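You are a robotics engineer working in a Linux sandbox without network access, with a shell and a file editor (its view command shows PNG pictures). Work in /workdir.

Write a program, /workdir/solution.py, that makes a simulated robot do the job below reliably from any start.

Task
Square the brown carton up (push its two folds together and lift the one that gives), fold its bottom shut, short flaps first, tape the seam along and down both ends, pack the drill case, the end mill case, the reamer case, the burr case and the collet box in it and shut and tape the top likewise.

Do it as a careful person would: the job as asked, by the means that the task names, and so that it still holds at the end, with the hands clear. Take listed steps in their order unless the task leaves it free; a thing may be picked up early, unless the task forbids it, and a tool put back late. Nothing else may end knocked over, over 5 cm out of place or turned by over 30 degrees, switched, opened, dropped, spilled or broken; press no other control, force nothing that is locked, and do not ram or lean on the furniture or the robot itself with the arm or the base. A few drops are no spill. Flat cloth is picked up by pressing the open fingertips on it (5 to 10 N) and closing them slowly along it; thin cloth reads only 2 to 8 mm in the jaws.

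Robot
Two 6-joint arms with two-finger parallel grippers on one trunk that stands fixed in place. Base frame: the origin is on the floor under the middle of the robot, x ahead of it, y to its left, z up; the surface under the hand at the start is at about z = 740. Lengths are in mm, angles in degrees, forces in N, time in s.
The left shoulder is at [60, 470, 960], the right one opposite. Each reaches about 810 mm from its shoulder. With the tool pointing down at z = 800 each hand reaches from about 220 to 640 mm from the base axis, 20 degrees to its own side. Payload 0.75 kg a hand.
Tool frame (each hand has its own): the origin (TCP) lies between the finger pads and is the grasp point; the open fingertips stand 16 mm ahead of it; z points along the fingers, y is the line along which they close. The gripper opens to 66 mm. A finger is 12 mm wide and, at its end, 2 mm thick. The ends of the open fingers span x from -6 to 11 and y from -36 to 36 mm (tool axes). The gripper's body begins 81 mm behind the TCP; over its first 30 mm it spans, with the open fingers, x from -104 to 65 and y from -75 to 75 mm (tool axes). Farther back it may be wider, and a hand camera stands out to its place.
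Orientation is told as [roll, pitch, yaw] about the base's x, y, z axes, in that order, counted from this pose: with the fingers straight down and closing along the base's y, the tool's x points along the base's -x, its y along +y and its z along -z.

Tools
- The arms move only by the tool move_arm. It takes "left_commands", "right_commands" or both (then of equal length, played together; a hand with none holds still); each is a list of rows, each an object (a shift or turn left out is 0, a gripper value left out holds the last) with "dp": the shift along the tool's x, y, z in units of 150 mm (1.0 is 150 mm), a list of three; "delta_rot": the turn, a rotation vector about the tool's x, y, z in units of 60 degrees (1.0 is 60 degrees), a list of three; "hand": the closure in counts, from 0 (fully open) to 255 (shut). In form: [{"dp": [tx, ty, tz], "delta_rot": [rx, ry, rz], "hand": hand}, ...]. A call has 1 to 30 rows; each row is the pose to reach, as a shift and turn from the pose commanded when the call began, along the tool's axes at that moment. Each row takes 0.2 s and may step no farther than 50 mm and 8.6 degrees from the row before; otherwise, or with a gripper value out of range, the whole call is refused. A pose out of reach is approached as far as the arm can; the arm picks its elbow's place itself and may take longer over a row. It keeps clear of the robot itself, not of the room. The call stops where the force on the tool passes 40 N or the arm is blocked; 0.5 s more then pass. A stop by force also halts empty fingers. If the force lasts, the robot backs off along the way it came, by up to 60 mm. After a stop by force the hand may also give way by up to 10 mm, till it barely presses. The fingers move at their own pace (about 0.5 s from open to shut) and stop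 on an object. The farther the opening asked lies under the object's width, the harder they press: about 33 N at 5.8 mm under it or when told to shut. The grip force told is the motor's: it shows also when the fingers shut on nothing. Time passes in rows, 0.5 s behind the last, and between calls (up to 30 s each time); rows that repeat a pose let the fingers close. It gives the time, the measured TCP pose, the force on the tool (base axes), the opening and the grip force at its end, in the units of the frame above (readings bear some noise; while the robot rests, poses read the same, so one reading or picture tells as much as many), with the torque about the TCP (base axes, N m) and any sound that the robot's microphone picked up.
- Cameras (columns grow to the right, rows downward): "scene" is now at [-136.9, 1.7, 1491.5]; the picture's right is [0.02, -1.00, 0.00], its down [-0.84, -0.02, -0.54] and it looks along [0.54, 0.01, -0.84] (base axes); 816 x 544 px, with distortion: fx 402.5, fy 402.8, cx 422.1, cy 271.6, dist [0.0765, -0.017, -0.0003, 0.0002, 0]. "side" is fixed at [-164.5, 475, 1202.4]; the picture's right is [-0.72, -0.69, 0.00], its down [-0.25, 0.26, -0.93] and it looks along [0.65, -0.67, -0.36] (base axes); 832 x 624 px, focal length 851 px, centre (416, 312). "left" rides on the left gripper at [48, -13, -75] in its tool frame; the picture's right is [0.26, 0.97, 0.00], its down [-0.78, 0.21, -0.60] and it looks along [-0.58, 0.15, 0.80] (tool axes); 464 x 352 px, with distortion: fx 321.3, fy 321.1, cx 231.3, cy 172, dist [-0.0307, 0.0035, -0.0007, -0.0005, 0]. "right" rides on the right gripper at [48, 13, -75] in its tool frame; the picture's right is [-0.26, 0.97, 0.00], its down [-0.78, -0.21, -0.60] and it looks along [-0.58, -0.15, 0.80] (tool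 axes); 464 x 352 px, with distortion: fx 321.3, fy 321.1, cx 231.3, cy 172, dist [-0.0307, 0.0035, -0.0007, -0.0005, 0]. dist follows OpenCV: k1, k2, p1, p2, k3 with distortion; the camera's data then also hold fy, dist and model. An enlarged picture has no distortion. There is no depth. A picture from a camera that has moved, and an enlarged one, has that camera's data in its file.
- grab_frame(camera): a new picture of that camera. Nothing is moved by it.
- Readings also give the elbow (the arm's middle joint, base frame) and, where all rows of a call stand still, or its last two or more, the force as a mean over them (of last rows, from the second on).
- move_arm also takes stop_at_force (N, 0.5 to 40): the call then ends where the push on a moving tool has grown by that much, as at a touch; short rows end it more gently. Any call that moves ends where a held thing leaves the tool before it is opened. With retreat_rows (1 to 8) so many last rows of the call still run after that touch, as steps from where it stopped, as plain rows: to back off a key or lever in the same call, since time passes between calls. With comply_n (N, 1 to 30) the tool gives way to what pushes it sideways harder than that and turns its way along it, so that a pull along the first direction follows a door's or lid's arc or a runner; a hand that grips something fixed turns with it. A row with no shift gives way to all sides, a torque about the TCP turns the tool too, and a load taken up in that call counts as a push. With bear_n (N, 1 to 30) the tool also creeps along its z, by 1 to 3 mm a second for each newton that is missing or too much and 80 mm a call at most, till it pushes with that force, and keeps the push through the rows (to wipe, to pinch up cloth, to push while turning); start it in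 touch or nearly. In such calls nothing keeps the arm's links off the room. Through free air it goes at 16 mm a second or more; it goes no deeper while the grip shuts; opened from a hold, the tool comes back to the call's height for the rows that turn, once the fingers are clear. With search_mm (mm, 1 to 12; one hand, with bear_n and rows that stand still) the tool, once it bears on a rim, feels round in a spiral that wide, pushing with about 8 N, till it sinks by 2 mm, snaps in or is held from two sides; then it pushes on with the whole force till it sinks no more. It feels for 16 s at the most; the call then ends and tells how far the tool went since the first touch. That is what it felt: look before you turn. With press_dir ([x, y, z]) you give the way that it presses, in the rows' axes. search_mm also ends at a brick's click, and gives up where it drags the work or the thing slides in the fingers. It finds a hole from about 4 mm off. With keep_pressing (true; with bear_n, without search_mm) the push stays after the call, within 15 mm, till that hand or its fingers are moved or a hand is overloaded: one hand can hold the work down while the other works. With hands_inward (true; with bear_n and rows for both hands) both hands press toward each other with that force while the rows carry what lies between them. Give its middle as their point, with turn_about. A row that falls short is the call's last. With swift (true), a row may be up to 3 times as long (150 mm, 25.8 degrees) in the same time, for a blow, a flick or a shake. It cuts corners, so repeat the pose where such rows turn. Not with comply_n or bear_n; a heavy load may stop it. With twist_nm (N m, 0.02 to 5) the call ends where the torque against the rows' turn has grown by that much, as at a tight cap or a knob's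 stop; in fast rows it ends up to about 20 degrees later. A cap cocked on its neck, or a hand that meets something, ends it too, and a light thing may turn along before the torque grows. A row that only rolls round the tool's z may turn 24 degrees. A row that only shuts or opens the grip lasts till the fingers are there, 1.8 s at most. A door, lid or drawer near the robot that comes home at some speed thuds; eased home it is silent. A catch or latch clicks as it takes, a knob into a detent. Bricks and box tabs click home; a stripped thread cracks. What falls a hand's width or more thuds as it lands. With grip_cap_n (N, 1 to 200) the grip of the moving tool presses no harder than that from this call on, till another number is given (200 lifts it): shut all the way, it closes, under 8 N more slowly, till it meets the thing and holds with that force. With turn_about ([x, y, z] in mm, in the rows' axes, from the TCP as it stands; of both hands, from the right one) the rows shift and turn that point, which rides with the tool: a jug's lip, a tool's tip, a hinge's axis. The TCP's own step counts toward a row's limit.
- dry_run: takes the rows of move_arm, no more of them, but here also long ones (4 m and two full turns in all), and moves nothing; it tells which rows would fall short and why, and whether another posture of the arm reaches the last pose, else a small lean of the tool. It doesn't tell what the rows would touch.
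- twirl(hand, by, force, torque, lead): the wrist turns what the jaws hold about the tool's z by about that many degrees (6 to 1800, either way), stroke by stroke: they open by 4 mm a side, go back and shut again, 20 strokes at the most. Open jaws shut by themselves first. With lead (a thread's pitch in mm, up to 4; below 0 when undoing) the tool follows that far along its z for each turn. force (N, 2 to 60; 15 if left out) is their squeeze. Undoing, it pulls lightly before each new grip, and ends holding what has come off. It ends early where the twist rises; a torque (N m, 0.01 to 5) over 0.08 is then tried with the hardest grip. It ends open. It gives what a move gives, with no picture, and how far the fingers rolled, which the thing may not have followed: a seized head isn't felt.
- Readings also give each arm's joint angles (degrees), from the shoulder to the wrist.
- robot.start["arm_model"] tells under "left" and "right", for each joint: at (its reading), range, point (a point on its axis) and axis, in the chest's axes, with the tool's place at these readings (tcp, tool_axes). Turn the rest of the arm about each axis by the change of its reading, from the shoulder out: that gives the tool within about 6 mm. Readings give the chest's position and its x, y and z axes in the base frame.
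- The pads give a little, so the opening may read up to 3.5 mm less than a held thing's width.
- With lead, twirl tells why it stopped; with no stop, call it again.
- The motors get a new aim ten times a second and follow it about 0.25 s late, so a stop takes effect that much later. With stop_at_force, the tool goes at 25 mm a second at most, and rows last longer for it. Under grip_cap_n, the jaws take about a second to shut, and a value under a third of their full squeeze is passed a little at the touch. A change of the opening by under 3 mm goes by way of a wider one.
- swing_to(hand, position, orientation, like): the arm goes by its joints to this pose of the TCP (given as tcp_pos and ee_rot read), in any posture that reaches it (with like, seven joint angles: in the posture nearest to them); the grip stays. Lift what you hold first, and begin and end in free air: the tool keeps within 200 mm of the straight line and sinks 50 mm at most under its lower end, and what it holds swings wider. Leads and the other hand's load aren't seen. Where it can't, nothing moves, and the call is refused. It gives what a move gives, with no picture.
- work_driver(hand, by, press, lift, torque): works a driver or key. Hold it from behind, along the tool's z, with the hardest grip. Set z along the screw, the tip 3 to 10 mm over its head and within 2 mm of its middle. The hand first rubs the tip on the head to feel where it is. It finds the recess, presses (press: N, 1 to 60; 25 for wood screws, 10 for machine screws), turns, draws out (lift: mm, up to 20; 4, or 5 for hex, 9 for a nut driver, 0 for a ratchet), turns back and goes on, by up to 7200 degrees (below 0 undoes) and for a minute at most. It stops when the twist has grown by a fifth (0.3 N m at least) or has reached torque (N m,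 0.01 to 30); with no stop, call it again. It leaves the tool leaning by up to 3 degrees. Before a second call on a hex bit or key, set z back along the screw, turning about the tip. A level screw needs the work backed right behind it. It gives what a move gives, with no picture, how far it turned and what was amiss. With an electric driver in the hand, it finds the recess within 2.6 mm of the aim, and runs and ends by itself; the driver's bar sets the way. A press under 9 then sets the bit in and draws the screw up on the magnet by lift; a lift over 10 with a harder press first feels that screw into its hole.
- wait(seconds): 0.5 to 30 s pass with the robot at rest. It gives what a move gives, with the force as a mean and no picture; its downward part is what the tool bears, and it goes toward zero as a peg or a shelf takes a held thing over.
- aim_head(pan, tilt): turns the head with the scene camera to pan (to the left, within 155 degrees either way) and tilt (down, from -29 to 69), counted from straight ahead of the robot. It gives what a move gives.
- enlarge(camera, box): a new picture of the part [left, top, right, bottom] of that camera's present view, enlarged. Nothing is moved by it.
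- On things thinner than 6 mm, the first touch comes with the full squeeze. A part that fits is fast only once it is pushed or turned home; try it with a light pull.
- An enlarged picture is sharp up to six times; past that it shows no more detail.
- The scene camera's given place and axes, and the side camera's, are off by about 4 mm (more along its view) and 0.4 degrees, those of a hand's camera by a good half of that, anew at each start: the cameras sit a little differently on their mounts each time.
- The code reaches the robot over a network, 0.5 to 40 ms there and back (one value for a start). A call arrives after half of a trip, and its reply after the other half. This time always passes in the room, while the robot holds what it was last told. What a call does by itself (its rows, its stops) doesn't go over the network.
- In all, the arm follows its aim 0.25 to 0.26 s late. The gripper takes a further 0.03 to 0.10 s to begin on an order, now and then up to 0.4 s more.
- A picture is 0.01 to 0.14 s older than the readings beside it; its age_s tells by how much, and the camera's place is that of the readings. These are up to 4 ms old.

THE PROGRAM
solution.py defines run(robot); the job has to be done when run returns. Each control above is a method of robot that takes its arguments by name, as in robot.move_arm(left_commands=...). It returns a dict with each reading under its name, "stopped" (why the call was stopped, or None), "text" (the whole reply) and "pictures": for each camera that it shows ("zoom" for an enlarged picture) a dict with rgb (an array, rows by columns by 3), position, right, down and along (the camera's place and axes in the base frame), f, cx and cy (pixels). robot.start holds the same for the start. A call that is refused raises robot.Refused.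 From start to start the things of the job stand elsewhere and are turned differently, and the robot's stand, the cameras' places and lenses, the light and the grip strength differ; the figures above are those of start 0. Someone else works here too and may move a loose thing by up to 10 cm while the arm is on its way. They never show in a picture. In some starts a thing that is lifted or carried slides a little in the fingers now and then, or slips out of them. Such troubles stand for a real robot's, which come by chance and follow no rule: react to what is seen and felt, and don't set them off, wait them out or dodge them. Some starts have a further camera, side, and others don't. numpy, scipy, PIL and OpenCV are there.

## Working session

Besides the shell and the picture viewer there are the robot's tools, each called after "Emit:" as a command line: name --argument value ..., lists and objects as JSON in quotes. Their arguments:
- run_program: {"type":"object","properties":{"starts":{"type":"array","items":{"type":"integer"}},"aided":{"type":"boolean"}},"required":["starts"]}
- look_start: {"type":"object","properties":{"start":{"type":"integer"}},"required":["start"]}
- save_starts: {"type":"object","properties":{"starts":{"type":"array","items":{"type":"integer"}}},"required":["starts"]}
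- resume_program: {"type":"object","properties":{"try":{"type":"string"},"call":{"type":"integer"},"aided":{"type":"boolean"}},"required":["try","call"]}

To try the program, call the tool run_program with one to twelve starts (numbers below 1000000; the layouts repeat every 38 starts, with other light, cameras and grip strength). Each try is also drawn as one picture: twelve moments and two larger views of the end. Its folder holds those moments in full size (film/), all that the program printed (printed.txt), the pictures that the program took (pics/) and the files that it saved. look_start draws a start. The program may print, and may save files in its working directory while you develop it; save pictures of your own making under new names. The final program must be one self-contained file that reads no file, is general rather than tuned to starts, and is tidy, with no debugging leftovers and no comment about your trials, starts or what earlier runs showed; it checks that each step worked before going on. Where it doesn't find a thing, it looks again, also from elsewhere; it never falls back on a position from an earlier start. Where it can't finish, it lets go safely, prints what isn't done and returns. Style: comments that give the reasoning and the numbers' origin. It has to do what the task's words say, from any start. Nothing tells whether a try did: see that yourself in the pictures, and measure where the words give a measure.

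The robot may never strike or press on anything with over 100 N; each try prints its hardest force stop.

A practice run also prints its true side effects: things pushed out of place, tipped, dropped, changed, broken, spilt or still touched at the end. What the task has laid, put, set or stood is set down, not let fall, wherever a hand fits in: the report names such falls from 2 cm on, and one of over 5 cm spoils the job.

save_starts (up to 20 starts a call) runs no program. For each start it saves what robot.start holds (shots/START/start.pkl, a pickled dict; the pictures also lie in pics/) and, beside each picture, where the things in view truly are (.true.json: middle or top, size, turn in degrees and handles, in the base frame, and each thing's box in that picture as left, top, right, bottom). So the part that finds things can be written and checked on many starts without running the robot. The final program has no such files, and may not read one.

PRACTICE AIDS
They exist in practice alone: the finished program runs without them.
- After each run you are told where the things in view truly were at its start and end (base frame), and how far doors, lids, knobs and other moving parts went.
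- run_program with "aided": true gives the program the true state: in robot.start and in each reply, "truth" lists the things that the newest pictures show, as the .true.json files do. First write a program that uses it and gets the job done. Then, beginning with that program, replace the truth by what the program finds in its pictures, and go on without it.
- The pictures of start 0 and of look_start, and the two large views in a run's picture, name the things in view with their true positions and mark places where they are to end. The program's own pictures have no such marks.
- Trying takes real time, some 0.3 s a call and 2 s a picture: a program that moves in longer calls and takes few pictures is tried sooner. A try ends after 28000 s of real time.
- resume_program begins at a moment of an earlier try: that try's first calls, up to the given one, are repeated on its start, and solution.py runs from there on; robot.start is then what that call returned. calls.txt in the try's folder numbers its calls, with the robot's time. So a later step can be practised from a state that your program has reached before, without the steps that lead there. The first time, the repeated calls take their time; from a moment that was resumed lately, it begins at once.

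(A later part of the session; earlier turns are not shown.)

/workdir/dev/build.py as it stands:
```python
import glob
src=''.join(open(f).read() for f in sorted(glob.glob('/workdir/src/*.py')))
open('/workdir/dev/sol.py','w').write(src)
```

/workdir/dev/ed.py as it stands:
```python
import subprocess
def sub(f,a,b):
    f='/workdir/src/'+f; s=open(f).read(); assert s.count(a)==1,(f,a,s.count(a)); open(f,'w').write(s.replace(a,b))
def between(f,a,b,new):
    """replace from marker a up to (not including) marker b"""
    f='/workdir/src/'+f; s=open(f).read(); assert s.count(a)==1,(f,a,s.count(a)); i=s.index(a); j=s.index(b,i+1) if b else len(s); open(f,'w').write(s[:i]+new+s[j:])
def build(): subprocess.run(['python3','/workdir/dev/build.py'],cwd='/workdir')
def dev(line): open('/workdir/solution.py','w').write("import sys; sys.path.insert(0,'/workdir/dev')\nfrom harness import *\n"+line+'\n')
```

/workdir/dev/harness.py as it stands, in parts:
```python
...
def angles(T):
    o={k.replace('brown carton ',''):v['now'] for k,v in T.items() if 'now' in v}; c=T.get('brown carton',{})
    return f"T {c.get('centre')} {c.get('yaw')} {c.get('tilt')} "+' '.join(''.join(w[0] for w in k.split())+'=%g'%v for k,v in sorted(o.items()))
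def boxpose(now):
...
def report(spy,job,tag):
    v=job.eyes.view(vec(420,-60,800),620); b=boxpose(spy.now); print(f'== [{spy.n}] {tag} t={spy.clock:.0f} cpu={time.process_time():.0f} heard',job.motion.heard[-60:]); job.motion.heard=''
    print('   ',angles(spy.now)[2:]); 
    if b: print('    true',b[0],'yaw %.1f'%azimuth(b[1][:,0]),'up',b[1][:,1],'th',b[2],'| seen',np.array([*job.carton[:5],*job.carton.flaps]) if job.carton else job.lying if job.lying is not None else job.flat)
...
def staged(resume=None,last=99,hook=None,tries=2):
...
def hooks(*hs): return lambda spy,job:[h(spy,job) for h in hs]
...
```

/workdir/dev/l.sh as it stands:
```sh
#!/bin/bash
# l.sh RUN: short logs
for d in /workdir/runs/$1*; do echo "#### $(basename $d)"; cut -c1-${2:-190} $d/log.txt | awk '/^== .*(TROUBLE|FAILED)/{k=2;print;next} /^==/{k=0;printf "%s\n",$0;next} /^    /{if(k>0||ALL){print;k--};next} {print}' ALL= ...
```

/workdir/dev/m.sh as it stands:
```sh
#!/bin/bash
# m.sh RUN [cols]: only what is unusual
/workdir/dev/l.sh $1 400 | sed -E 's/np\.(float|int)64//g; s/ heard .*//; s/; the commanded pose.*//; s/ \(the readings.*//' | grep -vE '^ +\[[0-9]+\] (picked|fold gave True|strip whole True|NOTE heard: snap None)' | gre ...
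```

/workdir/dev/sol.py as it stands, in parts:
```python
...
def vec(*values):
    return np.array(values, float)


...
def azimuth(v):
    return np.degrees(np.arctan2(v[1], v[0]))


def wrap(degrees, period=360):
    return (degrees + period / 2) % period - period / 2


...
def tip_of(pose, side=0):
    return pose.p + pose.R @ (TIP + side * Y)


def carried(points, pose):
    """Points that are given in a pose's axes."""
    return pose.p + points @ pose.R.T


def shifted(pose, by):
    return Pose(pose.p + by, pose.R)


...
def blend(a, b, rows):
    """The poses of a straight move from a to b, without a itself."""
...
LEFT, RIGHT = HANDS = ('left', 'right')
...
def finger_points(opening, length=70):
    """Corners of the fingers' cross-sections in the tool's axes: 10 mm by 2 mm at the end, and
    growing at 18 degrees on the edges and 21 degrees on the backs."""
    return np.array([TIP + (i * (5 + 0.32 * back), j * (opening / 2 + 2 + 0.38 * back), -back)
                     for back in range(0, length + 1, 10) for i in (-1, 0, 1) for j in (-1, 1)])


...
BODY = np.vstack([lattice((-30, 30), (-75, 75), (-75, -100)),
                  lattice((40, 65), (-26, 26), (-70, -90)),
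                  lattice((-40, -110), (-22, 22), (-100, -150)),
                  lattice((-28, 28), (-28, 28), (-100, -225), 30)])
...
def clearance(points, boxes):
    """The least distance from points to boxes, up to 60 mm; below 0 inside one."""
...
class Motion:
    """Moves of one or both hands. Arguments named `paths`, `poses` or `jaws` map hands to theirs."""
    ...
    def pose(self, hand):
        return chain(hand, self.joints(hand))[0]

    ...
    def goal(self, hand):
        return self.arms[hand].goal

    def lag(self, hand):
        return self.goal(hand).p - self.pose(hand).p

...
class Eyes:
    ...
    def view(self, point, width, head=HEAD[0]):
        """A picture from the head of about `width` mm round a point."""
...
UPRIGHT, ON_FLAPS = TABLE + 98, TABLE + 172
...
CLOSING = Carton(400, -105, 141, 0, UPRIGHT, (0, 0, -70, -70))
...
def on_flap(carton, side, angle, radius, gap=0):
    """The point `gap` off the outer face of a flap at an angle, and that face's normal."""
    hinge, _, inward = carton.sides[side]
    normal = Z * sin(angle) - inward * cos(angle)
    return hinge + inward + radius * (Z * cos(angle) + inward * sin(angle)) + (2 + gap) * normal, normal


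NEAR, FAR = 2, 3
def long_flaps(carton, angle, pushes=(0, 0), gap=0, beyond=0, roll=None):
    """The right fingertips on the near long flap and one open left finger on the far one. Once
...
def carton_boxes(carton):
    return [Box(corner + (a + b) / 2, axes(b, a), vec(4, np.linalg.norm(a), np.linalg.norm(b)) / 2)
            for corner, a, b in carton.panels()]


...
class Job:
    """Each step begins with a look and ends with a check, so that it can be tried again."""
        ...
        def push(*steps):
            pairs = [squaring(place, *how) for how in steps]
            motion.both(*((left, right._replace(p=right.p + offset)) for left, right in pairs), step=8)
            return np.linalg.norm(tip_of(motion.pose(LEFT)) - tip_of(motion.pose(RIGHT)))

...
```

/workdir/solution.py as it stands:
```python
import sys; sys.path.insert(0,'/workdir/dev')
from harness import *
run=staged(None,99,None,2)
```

```bash
cd /workdir/dev; ./m.sh 110 170 | grep -v "^\[" | head -120; cat t57.txt
```

```text
#### 110_start114
  at clear_table:1926 > improve:1913 > f:101 > pick:1848 > check_held:1856
Trying to make room: the drill case is not squarely in the jaws (0.0 mm).
== [100] TROUBLE t=237 cpu=47
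    [445.0, -277.0, 742.0] -82.0 0 bbf=0 bw=178 fbf=0 ftf=0 lbf=0 ltf=0 lw=2 rbf=-0 rw=2
    true [ 455.8 -351.3  746.3] yaw -82.0 up [1.  0.1 0. ] th 2.0 | seen [ 454.9 -348.1  -80.5]
== [149] 1 make room t=355 cpu=77
  [211] NOTE  stopped in row 2 (right hand): the held thing left the tool
  [212] NOTE  stopped in row 2 (right hand): the held thing left the tool
  [220] fold_short_flaps [337.0, -163.0, 864.0] -43.0 90 fbf=-0.2 ftf=0.5 rbf=107.2 rw=87.3 m21
  [244] fold_long_flaps [352.0, -166.0, 864.0] -33.0 90 bbf=90.6 bw=90.8 fbf=90.6 ftf=-0.1 lbf=95 ltf=0 lw=89.2 rbf=95.4 rw=89.2 m9
  [258] grip [-61.4 -17.5  -1.7] 50
  [302] NOTE  stopped in row 4 (right hand): the held thing left the tool
  at seal:2333 > return_gun:2304 > move:381 > follow:378 > send:354
Trying to fold and tape its bottom: stopped in row 4 (right hand): the held thing left the tool
== [303] TROUBLE t=688 cpu=121
    [352.0, -161.0, 864.0] -33.0 90 bbf=90.6 bw=90.8 lbf=94.9
    true [394.7 -96.5 864. ] yaw -32.7 up [ 0. -0. -1.] th 89.2 | seen [391.7 -99.7 148.   -2.7 912.   90.   90.   90.   90. ]
== [317] 4 fold and tape its bottom t=721 cpu=128
  [472] centred; off -0.6 [392.0, -9.0, 794.0] 0
  [510] fold_short_flaps [453.0, -47.0, 790.0] -41.0 90 btf=-72.6 bw=90.8 rtf=90 rw=89.2 m18
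  [541] fold_long_flaps [455.0, -42.0, 790.0] -40.0 90 bbf=90 btf=90 bw=90.9 fbf=90 ftf=90.3 lbf=89.7 ltf=90 lw=89.1 rtf=90 m18
  [554] grip [-59.5 -17.5  -2.8] 50
  [558] NOTE heard: rip, snap, rip None
  [595] NOTE heard: rip, snap, rip None
== [616] 12 fold and tape its top t=1388 cpu=246
#### 110_start127
  at clear_table:1926 > improve:1913 > f:101 > pick:1848 > check_held:1856
Trying to make room: the burr case is not squarely in the jaws (0.2 mm).
== [85] TROUBLE t=205 cpu=40
    [478.0, -107.0, 742.0] -84.0 0 btf=0 bw=178 fbf=0 ftf=0 lbf=0 ltf=0 lw=2
    true [ 486.9 -181.3  746.4] yaw -83.6 up [ 1.   0.1 -0. ] th 2.0 | seen [ 491.7 -187.7  -82.6]
== [115] 1 make room t=264 cpu=56
  [179] NOTE  stopped in row 1 (left hand): the held thing left the tool
  [187] fold_short_flaps [336.0, -157.0, 864.0] -42.0 90 bbf=-0.3 fbf=1.4 ftf=0.9 rbf=105.9 rw=87.3 m17
  [212] fold_long_flaps [353.0, -160.0, 864.0] -35.0 90 bbf=90.6 bw=90.2 fbf=90.6 ftf=0.4 lbf=94.5 ltf=0 lw=89.8 rbf=94.5 rw=89.8 m12
  [225] grip [-55.8 -17.5  -2.5] 46
== [284] 4 fold and tape its bottom t=632 cpu=108
  at pack:1944
Trying to pack the burr case: the burr case cannot be taken from where it lies.
== [397] TROUBLE t=856 cpu=160
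    [432.0, 8.0, 790.0] -88.0 90 ltf=0 lw=89.7
    true [354.9   4.9 789.8] yaw -87.9 up [-0.  0.  1.] th 89.7 | seen [360.6   0.2  91.7   0.4 838.   -1.1  -0.4 -77.  -70.8]
  at pack:1944
Trying to pack the burr case: the burr case cannot be taken from where it lies.
== [406] TROUBLE t=872 cpu=169
    [432.0, 8.0, 790.0] -88.0 90 ltf=0 lw=89.7
    true [354.9   4.9 789.8] yaw -87.9 up [-0.  0.  1.] th 89.7 | seen [360.4   0.2  91.8   0.2 838.   -1.1  -0.6 -76.8 -71. ]
  at pack:1944
Trying to pack the burr case: the burr case cannot be taken from where it lies.
== [415] TROUBLE t=888 cpu=178
    [432.0, 8.0, 790.0] -88.0 90 ltf=0
== [416] FAILED t=888 cpu=178
    [432.0, 8.0, 790.0] -88.0 90 ltf=0
#### 110_start131
  at clear_table:1926 > improve:1913 > f:101 > pick:1848 > check_held:1856
Trying to make room: the reamer case is not squarely in the jaws (0.0 mm).
== [67] TROUBLE t=170 cpu=38
    [530.0, -196.0, 742.0] -93.0 0 bbf=0 btf=0 bw=178 fbf=0 lbf=0 ltf=0 lw=2 rbf=-0
    true [ 527.1 -270.9  746.3] yaw -92.4 up [ 1. -0. -0.] th 2.0 | seen [ 523.2 -272.1  -91.6]
== [148] 1 make room t=341 cpu=82
  [231] fold_short_flaps [336.0, -155.0, 864.0] -42.0 90 bbf=-1.4 fbf=0.1 rbf=99.4 rw=87.4 m17
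  [252] fold_long_flaps [344.0, -159.0, 864.0] -36.0 90 bbf=90.4 bw=92 fbf=90.3 ftf=-1.2 lbf=92.6 ltf=0 lw=88 rbf=91.5 rw=88 m20
  [265] grip [-52.2 -17.5  -2.8] 55
== [328] 4 fold and tape its bottom t=741 cpu=143
  [482] centred; off -0.3 [399.0, -1.0, 793.0] 0
  [519] fold_short_flaps [453.0, -40.0, 790.0] -41.0 90 btf=-66.3 bw=92.2 rtf=89.9 rw=87.8 m17
  at seal:2329 > f:101 > fold_long_flaps:2122
Trying to fold and tape its top: the left fingers do not keep both long flaps down.
== [550] TROUBLE t=1247 cpu=238
    [459.0, -33.0, 790.0] -45.0 90 bbf=90 btf=90.3 bw=92.2 fbf=90 ftf=81.3 lbf=89.7 ltf=90 lw=87.8 rtf=90
    true [406.4 -89.1 789.8] yaw -45.2 up [ 0. -0.  1.] th 87.8 | seen [400.7 -88.3 135.1   1.9 838.   90.   90.   90.   90. ]
  [588] fold_long_flaps [453.0, -44.0, 790.0] -41.0 90 bbf=90 btf=90 bw=92.3 fbf=90 ftf=90.3 lbf=89.7 ltf=90 lw=87.7 rtf=90 m18
  [601] grip [-54.7 -17.5  -4.1] 54
  [605] NOTE heard: rip, snap, rip None
  [644] NOTE heard: snap, rip None
== [665] 12 fold and tape its top t=1483 cpu=274
#### 110_start133
  at clear_table:1926 > improve:1913 > f:101 > pick:1844
Trying to make room: the fingers came down on something, not beside the reamer case.
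== [65] TROUBLE t=163 cpu=33
    [500.0, -179.0, 742.0] -95.0 0 bbf=0 ftf=0 lbf=0 ltf=0 lw=2 rbf=-0 rw=2
    true [ 493.1 -253.9  746.2] yaw -95.2 up [ 1.  -0.1  0. ] th 2.0 | seen [ 495.7 -251.1  -93.9]
== [133] 1 make room t=296 cpu=60
  [213] fold_short_flaps [333.0, -165.0, 864.0] -42.0 90 bbf=-1.4 fbf=-0.3 ftf=0.2 rbf=100.6 rw=87.4 m21
  [234] fold_long_flaps [348.0, -168.0, 864.0] -37.0 90 bbf=90.5 bw=91.3 fbf=90.4 ftf=-0.3 lbf=92 ltf=0 lw=88.7 rbf=93.9 rw=88.7 m19
  [248] grip [-58.3 -17.5  -5.9] 53
== [307] 4 fold and tape its bottom t=685 cpu=123
  [459] centred; off 0.8 [397.0, -5.0, 793.0] 0
  [497] fold_short_flaps [448.0, -49.0, 790.0] -41.0 90 btf=-69.8 bw=91.4 rtf=90 rw=88.6 m18
  [527] fold_long_flaps [450.0, -44.0, 790.0] -40.0 90 bbf=90 btf=90.3 bw=91.5 fbf=90 ftf=90.3 lbf=89.7 ltf=90 lw=88.5 rtf=90 m18
  [541] grip [-57.  -17.5  -8.8] 51
  [545] NOTE heard: rip, snap, rip None
  [584] NOTE heard: rip, snap, rip None
== [605] 12 fold and tape its top t=1338 cpu=236
#### 110_start134
== [96] 1 make room t=232 cpu=45
  [184] NOTE  stopped in row 2 (right hand): the held thing left the tool
  [185] NOTE  stopped in row 2 (right hand): the held thing left the tool
  [193] fold_short_flaps [335.0, -156.0, 864.0] -42.0 90 bbf=-1.2 fbf=-0.2 ftf=0.1 rbf=104.4 rw=87.3 m21
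  [217] fold_long_flaps [345.0, -160.0, 864.0] -36.0 90 bbf=90.5 bw=91.7 fbf=90.4 ftf=-0.5 lbf=94 ltf=0 lw=88.3 rbf=94.8 rw=88.3 m20
  [231] grip [-57.7 -17.5  -3.9] 54
== [290] 4 fold and tape its bottom t=674 cpu=109
  [444] centred; off 1.8 [398.0, 7.0, 793.0] 0
  [481] fold_short_flaps [446.0, -41.0, 790.0] -40.0 90 btf=-72.1 bw=91.9 rtf=89.9 rw=88.1 m18
  [511] fold_long_flaps [449.0, -36.0, 790.0] -40.0 90 bbf=90 btf=90 bw=91.9 fbf=90 ftf=90.3 lbf=89.7 ltf=90 lw=88.1 rtf=90 m18
  [525] grip [-58.2 -17.5  -0.7] 56
  [529] NOTE heard: rip, snap, rip None
  [566] NOTE heard: rip, snap, rip None
== [587] 12 fold and tape its top t=1328 cpu=221
#### 110_start135
  at clear_table:1926 > improve:1913 > f:101 > pick:1848 > check_held:1856
Trying to make room: the end mill case is not squarely in the jaws (0.0 mm).
== [67] TROUBLE t=169 cpu=37
    [370.0, -142.0, 742.0] -47.0 0 bbf=0 bw=178 ltf=0 rbf=-0 rw=2
    true [ 421.3 -197.4  746.2] yaw -47.0 up [ 0.7  0.7 -0. ] th 2.0 | seen [ 424.1 -198.7  -46.8]
== [129] 1 make room t=292 cpu=67
  [225] fold_short_flaps [335.0, -164.0, 864.0] -41.0 90 fbf=-0.3 ftf=0.3 rbf=103.6 rw=87.4 m21
  [247] fold_long_flaps [353.0, -166.0, 864.0] -34.0 90 bbf=90.5 bw=90.9 fbf=90.5 ftf=-1.2 lbf=94 ltf=0 lw=89.1 rbf=94.4 rw=89.1 m10
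  [261] grip [-55.8 -17.5  -5.1] 54
0 109_start114 bL>575,220 eL>380,220 rL>305,205 dL>575,130
1 072_start39 eL>575,250 cL>590,145 bL>500,265 dL>425,250 rR>575,-655
2 072_start40 eL>560,370 cL>560,145 rL>500,310
3 082_start41 eL>590,400 rL>590,265
4 077_start80 bL>560,220 cL>485,250 eL>470,160 rL>395,205 dL>320,205
5 082_start43 cL>590,280 eL>425,250 dL>350,250 rL>275,250
6 102_start120 cL>590,295 bL>560,220 eL>500,265 rR>575,-760
7 072_start45 bL>575,205 rL>500,295
8 082_start46 eL>560,205 bL>485,220 cL>485,145 rL>425,205 dL>350,205
9 082_start47 bL>545,160 cL>470,190 eL>335,190 dR>335,-625 rR>590,-595
10 077_start86 bL>590,370 cL>590,265 dL>560,175 rL>440,355
11 102_start125 bL>590,325 rL>575,190 dL>500,160
12 109_start126 dL>575,160 eL>500,160 cL>440,190 rL>335,205 bR>575,-520 [end mill case:-3]
13 109_start127 eL>515,310 bL>515,205 dL>440,310
14 109_start128 cL>515,250 rL>440,205 dL>365,205 eL>290,220 bL>500,175
15 077_start53 cL>590,190 eL>500,160 bL>425,175 rR>575,-760 dR>470,-760
16 075_start54 eL>485,265 bL>410,280 dL>335,265 rL>560,250
17 109_start131 rL>575,205 bL>500,220 eL>425,205 cL>500,145 dL>350,205
18 109_start132 eL>560,250 cL>590,145 rL>500,190 dL>425,250
20 067_start20 bL>575,370 rL>515,340
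23 072_start61 bL>575,220 eL>500,205 dL>425,205 cL>575,145 rR>395,-760
25 100_start101 eL>590,160 bR>590,-565 dL>335,190 rR>365,-595
26 101_start102 cL>560,340 bL>485,295
28 075_start66 eL>560,160 bL>305,190 cL>485,190 dR>590,-625 rR>485,-580 [end mill case:-0]
29 101_start105 rL>515,205 cL>455,235 dL>365,205 bR>545,-760
30 100_start106 bL>560,220 eL>410,205 dR>575,-715 rL>335,205
31 101_start107 cL>590,190 eL>485,160 dL>305,190 bR>290,-610 rR>590,-640
32 102_start108 eL>500,220 bL>575,220 cL>575,145 dL>425,205 rR>590,-730
33 102_start109 eL>575,370 cL>590,265 dL>575,175 [collet box:-2]
34 102_start110 rL>575,220
35 102_start111 eL>590,205 cL>515,250 dL>515,160 rL>455,310
36 102_start112 eL>590,220 rL>530,160 bL>470,220 dL>395,205 cL>470,145 [reamer case:-5]
37 102_start113 bL>575,220 eL>335,220 dL>500,160 rR>395,-580
```

```bash
cd /workdir/dev; for d in ../runs/110_*; do echo $d $(stat -c %y $d/solution.py | cut -c12-19) $(stat -c %y $d/ck0.pkl | cut -c12-19) $(stat -c %y $d/log.txt | cut -c12-19); done; ./m.sh 110 200 | grep -v "^\[" | sed -n '118,200p'
```

```text
../runs/110_start114 08:04:40 08:07:11 08:26:15
../runs/110_start127 08:04:41 08:07:06 08:19:55
../runs/110_start131 08:04:40 08:07:14 08:27:53
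../runs/110_start133 08:04:22 08:06:45 08:26:29
../runs/110_start134 08:04:22 08:06:50 08:25:48
../runs/110_start135 08:04:23 08:06:46 08:26:47
../runs/110_start136 08:04:21 08:06:50 08:23:46
  [225] fold_short_flaps [335.0, -164.0, 864.0] -41.0 90 fbf=-0.3 ftf=0.3 rbf=103.6 rw=87.4 m21
  [247] fold_long_flaps [353.0, -166.0, 864.0] -34.0 90 bbf=90.5 bw=90.9 fbf=90.5 ftf=-1.2 lbf=94 ltf=0 lw=89.1 rbf=94.4 rw=89.1 m10
  [261] grip [-55.8 -17.5  -5.1] 54
== [321] 4 fold and tape its bottom t=734 cpu=129
  [471] centred; off 1.2 [397.0, 2.0, 793.0] 0
  [508] fold_short_flaps [445.0, -45.0, 790.0] -40.0 90 btf=-72.2 bw=90.9 rtf=90 rw=89.1 m18
  [538] fold_long_flaps [448.0, -40.0, 790.0] -39.0 90 bbf=90 btf=90.2 bw=90.9 fbf=90 ftf=90.3 lbf=89.7 ltf=90 lw=89.1 rtf=90 m18
  [552] grip [-57.7 -17.5  -5.9] 53
  [556] NOTE heard: rip, snap, rip None
  [594] NOTE heard: rip, snap, rip None
== [615] 12 fold and tape its top t=1384 cpu=244
#### 110_start136
== [94] 1 make room t=222 cpu=42
  [169] NOTE  stopped in row 2 (right hand): the held thing left the tool
  [177] fold_short_flaps [336.0, -160.0, 864.0] -42.0 90 bbf=-1.4 fbf=-0.3 rbf=106.4 rw=87.3 m21
  [202] fold_long_flaps [344.0, -162.0, 864.0] -35.0 90 bbf=90.4 bw=92.6 fbf=90.4 ftf=-0.8 lbf=94.3 ltf=0 lw=87.4 rbf=94.3 rw=87.4 m20
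  [215] grip [-58.  -17.5  -4.7] 54
== [272] 4 fold and tape its bottom t=626 cpu=98
  at pack:1945 > f:101 > pick:1848 > check_held:1856
Trying to pack the collet box: the collet box is not squarely in the jaws (0.1 mm).
== [412] TROUBLE t=898 cpu=154
    [421.0, 4.0, 790.0] -89.0 90 fbf=90.1 ftf=-69.9 lbf=89.8 ltf=0 lw=87.5
    true [344.2  -0.9 790. ] yaw -88.8 up [0. 0. 1.] th 87.5 | seen [346.8  -2.6  90.6   2.2 838.   -0.5  -0.3 -73.2 -71.6]
  [440] centred; off 2.0 [387.0, 3.0, 793.0] 0
  [477] fold_short_flaps [449.0, -45.0, 790.0] -40.0 90 btf=-70.7 bw=92.6 rtf=93.4 rw=87.4 m18
  at seal:2329 > f:101 > fold_long_flaps:2122
Trying to fold and tape its top: the left fingers do not keep both long flaps down.
== [508] TROUBLE t=1159 cpu=204
    [480.0, -38.0, 790.0] -53.0 90 bbf=90 btf=90.3 bw=92.6 fbf=90 ftf=9.8 lbf=89.7 ltf=90.2 lw=87.4 rtf=90
    true [420.  -86.6 789.9] yaw -53.4 up [ 0. -0.  1.] th 87.4 | seen [419.8 -86.7 125.9   2.6 838.   90.   90.   90.   10. ]
  at seal:2326 > set_straight:2402 > approach:1784 > begin:490
Trying to fold and tape its top: the left hand cannot work at [311. -33. 815.].
== [516] TROUBLE t=1174 cpu=212
    [480.0, -38.0, 790.0] -54.0 90 
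  at seal:2326 > set_straight:2402 > approach:1784 > begin:490
Trying to fold and tape its top: the left hand cannot work at [311. -33. 815.].
== [524] TROUBLE t=1188 cpu=222
    [480.0, -38.0, 790.0] -54.0 90 
== [525] FAILED t=1188 cpu=222
    [480.0, -38.0, 790.0] -54.0 90 
```

```bash
cd /workdir/dev; sed -n 200,230p ../src/f_plan.py; grep -n "picked\|^==" ../runs/110_start127/log.txt | cut -c1-210
```

```text
            searches += [(*side, (self.aside, self.apart)) for side in sides]
        moves = (self.best_place(name, hand, holds[hand], *where) for hand, *where in searches)
        return next(filter(None, moves), None)

    def drawing_near(self, name):
        """For a case that no grasp reaches. Drawn by its nearer end, it also swings into line."""
        size, options = CASES[name][1], []
        ends = placed(np.array([(k * (size[0] / 2 - 16), 0, size[2]) for k in (-1, 1)]), self.cases[name])
        for turn, hand in ((turn, hand) for turn in (0, -25, 25, -50, 50) for hand in HANDS):
            point = min(ends, key=lambda end: np.linalg.norm(end - SHOULDER[hand]))
            options.append((hand, point, 65 * heading(azimuth(SHOULDER[hand] - point) + turn)))
        return best_drawing(options, footprint(name, self.cases[name]), self.obstacles(name))

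    def toppling(self, name):
        """For a case that stands on its narrow side: drawn across by its top, it falls flat."""
        place = self.cases[name]
        point = vec(*place[:2], TABLE + CASES[name][1][1])
        return best_drawing([(hand, point, 35 * heading(place[2] + turn)) for hand in HANDS for turn in (90, -90)],
                            footprint(name, place), self.obstacles(name))
1:== [50] 0 look over the table t=121 cpu=24 heard 
4:  [67] picked end mill case left (np.float64(0.0), np.float64(0.0), np.float64(0.0), np.float64(0.0)) [330.1 157.   99.5   0. ] true [324.0, 167.0, 752.0] w 39.4 sunk -1.6
7:== [85] TROUBLE t=205 cpu=40 heard 
10:  [105] picked drill case left (np.float64(0.0), np.float64(0.0), np.float64(0.0), np.float64(0.0)) [407.1  78.2  81.3   0. ] true [403.0, 89.0, 751.0] w 44.6 sunk -1.6
11:== [115] 1 make room t=264 cpu=56 heard 
15:== [150] 2 square the carton up t=348 cpu=62 heard 
18:== [166] 3 stand it bottom up t=386 cpu=68 heard 
27:== [284] 4 fold and tape its bottom t=632 cpu=108 heard  ripheard: ripheard: ripheard: ripheard: rip, ripheard: snap
30:== [302] 5 turn it over t=684 cpu=116 heard 
33:== [323] 6 spread its flaps t=727 cpu=126 heard 
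36:  [339] picked drill case left (np.int64(0), np.int64(18), np.int64(0), np.int64(26)) [468.2 194.8  88.8   0. ] true [463.0, 200.0, 751.0] w 44.3 sunk -0.6
37:== [349] 7 pack the drill case t=780 cpu=137 heard 
40:  [361] picked end mill case left (np.int64(0), np.int64(18), np.int64(0), np.int64(26)) [513.5 305.6  91.5   0. ] true [505.0, 317.0, 752.0] w 39.5 sunk -0.8
41:== [371] 8 pack the end mill case t=819 cpu=145 heard 
44:  [383] picked reamer case left (np.int64(180), np.int64(12), np.int64(0), np.int64(24)) [614.3 230.5 148.7   0. ] true [610.0, 237.0, 753.0] w 24.9 sunk -0.9
45:== [393] 9 pack the reamer case t=856 cpu=152 heard 
50:== [397] TROUBLE t=856 cpu=160 heard 
55:== [406] TROUBLE t=872 cpu=169 heard 
60:== [415] TROUBLE t=888 cpu=178 heard 
62:== [416] FAILED t=888 cpu=178 heard 
```

```bash
cd /workdir/dev; cat > t58.py <<'EOF'
from sol import *
np.set_printoptions(precision=0,suppress=True,linewidth=170)
def fp(pose,op):
    P=finger_points(op); out={}
    if op: 
        for s in (1,-1): out['f%+d'%s]=carried(np.vstack([P[P[:,1]*s>0],P[P[:,1]*s>0]*(1,0,1)+s*op/2*Y]),pose)
    else: out['f']=carried(P,pose)
    out['body']=carried(BODY,pose); return out
for ang in (-62,-72,-82):
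    c=CLOSING._replace(flaps=(90,90,ang,ang)); first=ang-25; B=carton_boxes(c); F=lambda p:vec((p-c.rim)@c.along,(p-c.rim)@c.across,p[2]-c.height)
    near=long_flaps(c,first,gap=20,beyond=40); top=[shifted(p,50*Z) for p in near]; on=long_flaps(c,first)
    print('flaps',ang,'far edge',F(on_flap(c,FAR,ang,75)[0]))
    for i,(h,op) in enumerate(((LEFT,60),(RIGHT,0))):
        for tag,p in [('top',top[i])]+[('down',q) for q in blend(top[i],near[i],2)]+[('in',q) for q in blend(near[i],on[i],3)]+[(a,long_flaps(c,a)[i]) for a in (-80,-60,-40,-20,0,30,60)]:
            if not isinstance(tag,str): B=carton_boxes(c._replace(flaps=(90,90,max(tag,ang),max(tag,ang))))
            else: B=carton_boxes(c)
            print('  ',h,tag,[F(tip_of(p,s)) for s in ((31,-31) if op else (0,))],{k:round(float(clearance(v,B))) for k,v in fp(p,op).items()}) if ang==-72 or isinstance(tag,str) and h==LEFT else 0
EOF
python3 t58.py
```

```text
flaps -62 far edge [  -0. -143.   33.]
   left top [array([  25., -175.,   33.]), array([  -7., -142.,   75.])] {'f+1': 27, 'f-1': 37, 'body': 60}
   left down [array([  25., -175.,    8.]), array([  -7., -142.,   50.])] {'f+1': 35, 'f-1': 12, 'body': 60}
   left down [array([  25., -175.,  -17.]), array([  -7., -142.,   25.])] {'f+1': 47, 'f-1': 0, 'body': 46}
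   left in [array([  25., -161.,  -11.]), array([  -7., -128.,   31.])] {'f+1': 32, 'f-1': -2, 'body': 39}
   left in [array([  25., -148.,   -5.]), array([  -7., -114.,   37.])] {'f+1': 17, 'f-1': 10, 'body': 36}
   left in [array([  25., -134.,    1.]), array([  -7., -101.,   43.])] {'f+1': 2, 'f-1': 22, 'body': 38}
flaps -72 far edge [  -0. -148.   21.]
   left top [array([  25., -171.,   16.]), array([  -7., -137.,   58.])] {'f+1': 18, 'f-1': 32, 'body': 60}
   left down [array([  25., -171.,   -9.]), array([  -7., -137.,   33.])] {'f+1': 29, 'f-1': 8, 'body': 52}
   left down [array([  25., -171.,  -34.]), array([  -7., -137.,    8.])] {'f+1': 41, 'f-1': -2, 'body': 36}
   left in [array([  25., -158.,  -26.]), array([  -7., -125.,   16.])] {'f+1': 26, 'f-1': -2, 'body': 31}
   left in [array([  25., -146.,  -17.]), array([  -7., -112.,   24.])] {'f+1': 11, 'f-1': 8, 'body': 32}
   left in [array([  25., -133.,   -9.]), array([  -7., -100.,   33.])] {'f+1': -1, 'f-1': 20, 'body': 38}
   left -80 [array([  25., -133.,    8.]), array([  -7., -100.,   50.])] {'f+1': -1, 'f-1': 36, 'body': 51}
   left -60 [array([  25., -127.,   27.]), array([ -9., -97.,  69.])] {'f+1': -2, 'f-1': 45, 'body': 50}
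   left -40 [array([  25., -115.,   43.]), array([-14., -91.,  85.])] {'f+1': -1, 'f-1': 38, 'body': 40}
   left -20 [array([ 25., -98.,  54.]), array([-18., -81.,  95.])] {'f+1': -1, 'f-1': 28, 'body': 34}
   left 0 [array([ 25., -78.,  58.]), array([-20., -69., 100.])] {'f+1': -1, 'f-1': 23, 'body': 31}
   left 30 [array([ 25., -49.,  51.]), array([-15., -26.,  93.])] {'f+1': -1, 'f-1': 29, 'body': 38}
   left 60 [array([ 25., -32.,  28.]), array([-7.,  3., 68.])] {'f+1': -1, 'f-1': 28, 'body': 44}
   right top [array([ -5., 171.,  16.])] {'f': 18, 'body': 60}
   right down [array([ -5., 171.,  -9.])] {'f': 25, 'body': 60}
   right down [array([ -5., 171., -34.])] {'f': 32, 'body': 48}
   right in [array([ -5., 158., -26.])] {'f': 18, 'body': 44}
   right in [array([ -5., 146., -17.])] {'f': 4, 'body': 37}
   right in [array([ -5., 133.,  -9.])] {'f': -1, 'body': 30}
   right -80 [array([ -5., 133.,   8.])] {'f': -1, 'body': 38}
   right -60 [array([ -5., 127.,  27.])] {'f': -2, 'body': 43}
   right -40 [array([ -5., 115.,  43.])] {'f': -2, 'body': 50}
   right -20 [array([-5., 98., 54.])] {'f': -2, 'body': 58}
   right 0 [array([-5., 78., 58.])] {'f': -2, 'body': 60}
   right 30 [array([-5., 49., 51.])] {'f': -2, 'body': 60}
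   right 60 [array([-10.,  30.,  29.])] {'f': -2, 'body': 60}
flaps -82 far edge [  -0. -151.    8.]
   left top [array([  25., -163.,    0.]), array([  -7., -130.,   42.])] {'f+1': 11, 'f-1': 30, 'body': 60}
   left down [array([  25., -163.,  -25.]), array([  -7., -130.,   17.])] {'f+1': 22, 'f-1': 6, 'body': 43}
   left down [array([  25., -163.,  -50.]), array([  -7., -130.,   -8.])] {'f+1': 34, 'f-1': -1, 'body': 26}
   left in [array([  25., -152.,  -39.]), array([  -7., -119.,    2.])] {'f+1': 19, 'f-1': -2, 'body': 25}
   left in [array([  25., -142.,  -29.]), array([  -7., -108.,   12.])] {'f+1': 6, 'f-1': 4, 'body': 32}
   left in [array([  25., -131.,  -19.]), array([ -7., -98.,  23.])] {'f+1': 1, 'f-1': 16, 'body': 38}
```

```bash
cd /workdir/dev; sed -n '/^def toplog/,$p' harness.py; cat >> harness.py <<'EOF'

def calllog(spy,job):
    """peek after each call of the top long fold, without splitting calls"""
    g=Job.fold_long_flaps
    def f(self):
        if self.carton.height!=UPRIGHT: return g(self)
        old=Motion.follow; m=job.motion
        def follow(s,paths,**k):
            old(s,paths,**k); c=job.carton; job.eyes.view(c.rim,450); b=boxpose(spy.now); F=lambda v:vec(v@c.along,v@c.across,v[2])
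            A=[a for a in angles(spy.now).split() if a[:3] in('ftf','btf','ltf','rtf')]
            print(f'[{spy.n}]',' '.join(A),'box',b and F(b[0]-c.rim+48*Z)[:2],b and '%.0f'%wrap(azimuth(b[1][:,0])-c.yaw,180),'tips',F(tip_of(m.pose(LEFT),31)-c.rim).round(),F(tip_of(m.pose(RIGHT))-c.rim).round(),'lag',*[F(m.lag(h)).round() for h in HANDS],'F',*['%.1f'%np.linalg.norm(m.goal(h).push[:3]) for h in HANDS])
        Motion.follow=follow
        try: g(self)
        finally: Motion.follow=old
    Job.fold_long_flaps=f
def stopat(name):
    def hook(spy,job):
        def f(self,*a): report(spy,job,'STOP'); raise Enough
        setattr(Job,name,f)
    return hook
EOF
grep "^== .* 11 " ../runs/110_start136/log.txt ../runs/110_start131/log.txt; python3 - <<'EOF'
from ed import *
dev("run=staged('110_start136/ck11.pkl',99,hooks(calllog,stopat('fetch_gun')),0)")
EOF
```

```text
def toplog(spy,job):
    g=Job.fold_long_flaps
    def f(self):
        old=Motion.follow
        if self.carton.height==UPRIGHT: stepwise(spy,job,lambda k:True)
        try: g(self)
        finally: Motion.follow=old
    Job.fold_long_flaps=f
../runs/110_start136/log.txt:== [442] 11 pack the collet box t=954 cpu=170 heard 
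../runs/110_start131/log.txt:== [484] 11 pack the collet box t=1046 cpu=207 heard 
```

Emit:
resume_program --try "runs/110_start136" --call 442 --aided true

```text
start 136: the program ran to its end; ended at 1171 s after 103 calls; force stops 0; side effects: pk carton back top is still touched; pk carton front top is still touched; picture: runs/111_start136/film.png
truly, at the start (base frame, mm): brown carton middle [368.0, -93.0, 742.0], turned -61.0 degrees; drill case middle [364.0, 111.0, 751.0], turned -77.0 degrees; brown carton inside top [331.0, -113.0, 818.0], turned -61.0 degrees; end mill case middle [534.0, 304.0, 752.0], turned -76.0 degrees; reamer case middle [525.0, 158.0, 753.0], turned -3.0 degrees; burr case middle [369.0, 302.0, 750.0], turned 11.0 degrees; collet box middle [563.0, -24.0, 764.0], turned 38.0 degrees; brown carton left top flap middle [428.0, -31.0, 748.0], turned to 0.0 degrees (shut 90.0, open 0.0); brown carton left wall middle [356.0, -71.0, 748.0], turned to 2.0 degrees (shut 90.0, open 0.0); brown carton front top flap middle [443.0, -51.0, 742.0], turned to 0.0 degrees (shut 90.0, open 0.0); brown carton left bottom flap middle [283.0, -111.0, 748.0], turned to 0.0 degrees (shut 90.0, open 0.0); brown carton front bottom flap middle [292.0, -135.0, 742.0], turned to 0.0 degrees (shut 90.0, open 0.0); brown carton back bottom flap middle [365.0, -266.0, 751.0], turned to 0.0 degrees (shut 90.0, open 0.0); brown carton back wall middle [440.0, -224.0, 751.0], turned to 178.0 degrees (shut 90.0, open 0.0); brown carton right bottom flap middle [380.0, -286.0, 744.0], turned to -0.0 degrees (shut 90.0, open 0.0); brown carton right wall middle [453.0, -246.0, 744.0], turned to 2.0 degrees (shut 90.0, open 0.0)
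truly, at the end (base frame, mm): brown carton middle [468.0, -51.0, 790.0], turned -46.0 degrees; drill case middle [458.0, -141.0, 758.0], turned 44.0 degrees; brown carton inside top [413.0, -104.0, 748.0], turned -46.0 degrees; end mill case middle [381.0, -65.0, 759.0], turned -130.0 degrees; reamer case middle [416.0, -102.0, 756.0], turned 45.0 degrees; burr case middle [399.0, -120.0, 779.0], turned 46.0 degrees; collet box middle [645.0, 325.0, 764.0], turned 83.0 degrees; brown carton left top flap middle [372.0, -60.0, 833.0], turned to 90.9 degrees (shut 90.0, open 0.0); brown carton back top flap middle [389.0, -136.0, 838.0], turned to 90.4 degrees (shut 90.0, open 0.0); brown carton left wall middle [345.0, -33.0, 790.0], turned to 87.5 degrees (shut 90.0, open 0.0); brown carton back wall middle [362.0, -162.0, 790.0], turned to 92.5 degrees (shut 90.0, open 0.0); brown carton left bottom flap middle [372.0, -60.0, 745.0], turned to 89.7 degrees (shut 90.0, open 0.0); brown carton front top flap middle [456.0, -63.0, 872.0], turned to 27.3 degrees (shut 90.0, open 0.0); brown carton back bottom flap middle [389.0, -136.0, 742.0], turned to 90.0 degrees (shut 90.0, open 0.0); brown carton right top flap middle [458.0, -154.0, 832.0], turned to 92.9 degrees (shut 90.0, open 0.0); brown carton front bottom flap middle [441.0, -78.0, 742.0], turned to 90.0 degrees (shut 90.0, open 0.0)
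truly, parts that move: brown carton left top flap turns from 90 (shut) to 0 (open) degrees: 0 at the start, 0 to 145.2 on the way, 90.9 at the end; brown carton left wall turns from 90 (shut) to 0 (open) degrees: 2 at the start, 2 to 100.5 on the way, 87.5 at the end; brown carton front top flap turns from 90 (shut) to 0 (open) degrees: 0 at the start, -122.2 to 27.4 on the way, 27.3 at the end; brown carton left bottom flap turns from 90 (shut) to 0 (open) degrees: 0 at the start, 0 to 159.7 on the way, 89.7 at the end; brown carton front bottom flap turns from 90 (shut) to 0 (open) degrees: 0 at the start, -0.1 to 90.4 on the way, 90 at the end; brown carton back bottom flap turns from 90 (shut) to 0 (open) degrees: 0 at the start, -1.5 to 90.4 on the way, 90 at the end; brown carton back wall turns from 90 (shut) to 0 (open) degrees: 178 at the start, 79.5 to 178 on the way, 92.5 at the end; brown carton right bottom flap turns from 90 (shut) to 0 (open) degrees: -0 at the start, -0 to 162.6 on the way, 89.7 at the end
```

```bash
cd /workdir/dev; cut -c1-200 ../runs/111_start136/log.txt
```

```text
  [477] fold_short_flaps [448.0, -47.0, 790.0] -40.0 90 btf=-71.5 bw=92.6 rtf=90 rw=87.4 m18
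[483] btf=-67.5 ftf=-69.6 ltf=88.1 rtf=89.9 box [-0.6 -6.3] 2 tips [  31. -130.  -23.] [ -8. 136. -14.] lag [-3. -3. 15.] [ 1. -3.  6.] F 0.0 0.0
[485] btf=-61.6 ftf=-69.6 ltf=88.1 rtf=89.9 box [-0.5 -6.2] 2 tips [  24. -136.   -4.] [ -7. 133.  -7.] lag [ 2.  3. -4.] [ 1.  1. -1.] F 0.0 0.0
[487] btf=-58.3 ftf=-63 ltf=88.1 rtf=89.9 box [-0.5 -6.2] 2 tips [  21. -136.   10.] [ -6. 132.   2.] lag [  5.   2. -12.] [-1.  2. -4.] F 4.0 4.0
[489] btf=-53.7 ftf=-61.2 ltf=88.1 rtf=89.9 box [-0.5 -6.2] 2 tips [  23. -137.   15.] [ -7. 130.  12.] lag [ 4.  4. -7.] [ 0.  4. -4.] F 1.0 2.4
[491] btf=-51.6 ftf=-56.1 ltf=88.1 rtf=89.9 box [-0.5 -6.2] 2 tips [  23. -136.   23.] [ -7. 129.  21.] lag [ 3.  5. -5.] [-0.  2. -3.] F 1.0 1.0
[493] btf=-44.9 ftf=-49.2 ltf=88.1 rtf=89.9 box [-0.5 -6.2] 2 tips [  24. -133.   32.] [ -7. 125.  31.] lag [ 2.  6. -5.] [ 0.  2. -3.] F 1.0 1.0
[495] btf=-37.9 ftf=-39.8 ltf=88.1 rtf=89.9 box [-0.5 -6.2] 2 tips [  24. -126.   41.] [ -7. 119.  39.] lag [ 2.  5. -6.] [ 0.  3. -3.] F 1.0 1.0
[497] btf=-30.9 ftf=-33.3 ltf=88.1 rtf=89.9 box [-0.5 -6.2] 2 tips [  24. -121.   47.] [ -7. 112.  47.] lag [ 3.  6. -4.] [ 1.  2. -4.] F 1.0 1.0
[499] btf=-23.6 ftf=-25.2 ltf=88.1 rtf=89.9 box [-0.5 -6.2] 2 tips [  24. -114.   52.] [ -7. 105.  52.] lag [ 3.  7. -3.] [-0.  2. -3.] F 1.3 1.0
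[501] btf=-15.7 ftf=-13 ltf=88.1 rtf=89.9 box [-0.5 -6.2] 2 tips [  24. -102.   58.] [-7. 96. 58.] lag [ 2.  4. -4.] [ 0.  2. -4.] F 2.0 1.0
[503] btf=-6.4 ftf=-3.1 ltf=88.1 rtf=89.9 box [-0.5 -6.2] 2 tips [ 24. -92.  63.] [-6. 85. 65.] lag [ 2.  4. -6.] [-0.  3. -8.] F 2.3 1.0
[505] btf=2.6 ftf=9.5 ltf=88.1 rtf=89.9 box [-0.5 -6.3] 2 tips [ 25. -78.  66.] [-9. 75. 66.] lag [ 2. -0. -8.] [ 2.  3. -8.] F 2.7 1.0
[507] btf=12 ftf=16 ltf=88.1 rtf=89.9 box [-0.5 -6.3] 2 tips [ 24. -68.  70.] [-9. 64. 65.] lag [  2.  -0. -13.] [ 2.  4. -8.] F 2.7 1.0
[509] btf=20.4 ftf=24.2 ltf=88.1 rtf=89.9 box [-0.5 -6.3] 2 tips [ 23. -57.  70.] [-9. 54. 64.] lag [  3.  -1. -15.] [ 2.  4. -8.] F 3.0 1.0
[511] btf=28.9 ftf=6.5 ltf=88.2 rtf=89.9 box [-0.5 -6.3] 2 tips [ 26. -36.  68.] [-9. 46. 59.] lag [ -1. -13. -18.] [ 2.  3. -7.] F 3.6 1.0
[513] btf=38.4 ftf=4.3 ltf=88.2 rtf=89.9 box [-0.5 -6.3] 2 tips [ 26. -36.  59.] [-8. 36. 53.] lag [  0.  -5. -15.] [-0.  5. -8.] F 3.2 1.9
[515] btf=46.3 ftf=4.8 ltf=88.1 rtf=89.9 box [-0.5 -6.3] 2 tips [ 27. -28.  51.] [-8. 30. 47.] lag [ -1.  -8. -15.] [ -2.   5. -10.] F 4.5 2.7
[517] btf=47.3 ftf=0.6 ltf=88.1 rtf=89.9 box [-0.5 -6.3] 2 tips [ 30. -23.  41.] [-8. 29. 46.] lag [ -4. -13.  -4.] [-2.  5. -8.] F 6.5 4.3
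[519] btf=55.3 ftf=-2.7 ltf=88.1 rtf=89.9 box [-0.5 -6.3] 2 tips [ 29. -25.  35.] [-8. 27. 37.] lag [-2. -7. -8.] [-3.  3. -8.] F 5.3 5.4
[521] btf=65.5 ftf=2.6 ltf=88.1 rtf=89.9 box [-1.3 -6.3] 1 tips [ 30. -17.  35.] [-8. 24. 27.] lag [ -3. -13. -16.] [-5.  3. -7.] F 6.5 7.3
[523] btf=67.6 ftf=5.7 ltf=88.1 rtf=89.9 box [-1.3 -6.3] 1 tips [ 31. -12.  34.] [-9. 23. 25.] lag [ -5. -18. -15.] [-5.  4. -5.] F 10.3 9.3
[525] btf=67.9 ftf=9.4 ltf=88.1 rtf=89.9 box [-1.3 -6.3] 1 tips [33. -9. 30.] [-9. 23. 24.] lag [ -8. -21. -11.] [-5.  4. -4.] F 13.4 10.2
[527] btf=76.8 ftf=18.2 ltf=88.3 rtf=89.9 box [-1.3 -6.3] 1 tips [38.  2. 23.] [-8. 21. 16.] lag [-13. -31. -13.] [-7.  4. -5.] F 14.8 10.7
[529] btf=77.6 ftf=20.5 ltf=88.4 rtf=89.9 box [-1.2 -6.4] 1 tips [39.  4. 22.] [-8. 21. 16.] lag [-14. -34. -11.] [-7.  5. -5.] F 17.6 12.2
[531] btf=79.7 ftf=21.1 ltf=88.6 rtf=89.9 box [-1.1 -6.4] 1 tips [40.  5. 21.] [-8. 22. 13.] lag [-15. -35. -11.] [-7.  4. -2.] F 18.1 13.7
[533] btf=90.3 ftf=26.9 ltf=90 rtf=90 box [-1.2 -6.4] 1 tips [42. 12. 17.] [-10.  23.   4.] lag [-17. -43. -14.] [-7.  3. -2.] F 18.0 13.9
[535] btf=90.3 ftf=27.3 ltf=90 rtf=90 box [-1.2 -6.4] 1 tips [43. 12. 15.] [-9. 23.  4.] lag [-18. -43. -13.] [-7.  3. -2.] F 18.0 14.8
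[537] btf=90.3 ftf=27.4 ltf=90 rtf=90 box [-1.2 -6.4] 1 tips [43. 13. 15.] [-9. 24.  3.] lag [-18. -44. -13.] [-7.  2. -1.] F 18.0 15.5
[539] btf=90.4 ftf=26.7 ltf=90.8 rtf=92.7 box [ -9.8 -10.1] -5 tips [42.  3.  5.] [-15.  23.   4.] lag [-15. -32.  -4.] [-2.  3. -2.] F 21.0 15.5
[541] btf=90.4 ftf=27.3 ltf=90.9 rtf=92.9 box [-10.8 -11.2] -5 tips [41.  1.  5.] [-16.  64.  88.] lag [-15. -30.  -4.] [-1.  2. -6.] F 21.0 0.0
  at seal:2329 > f:101 > f:242 > fold_long_flaps:2122
Trying to fold and tape its top: the left fingers do not keep both long flaps down.
== [544] TROUBLE t=1169 cpu=41 heard 
    [468.0, -51.0, 790.0] -46.0 90 bbf=90 btf=90.4 bw=92.5 fbf=90 ftf=27.3 lbf=89.7 ltf=90.9 lw=87.5 rtf=92.9
    true [ 415.2 -106.5  789.9] yaw -46.2 up [ 0. -0.  1.] th 87.5 | seen [ 413.8 -108.1  134.1    1.6  838.    90.    90.    90.    90. ]
== [545] FAILED t=1169 cpu=41 heard 
    [468.0, -51.0, 790.0] -46.0 90 bbf=90 btf=90.4 bw=92.5 fbf=90 ftf=27.3 lbf=89.7 ltf=90.9 lw=87.5 rtf=92.9
    true [ 415.2 -106.5  789.9] yaw -46.2 up [ 0. -0.  1.] th 87.5 | seen [ 413.8 -108.1  134.1    1.6  838.    90.    90.    90.    90. ]
```

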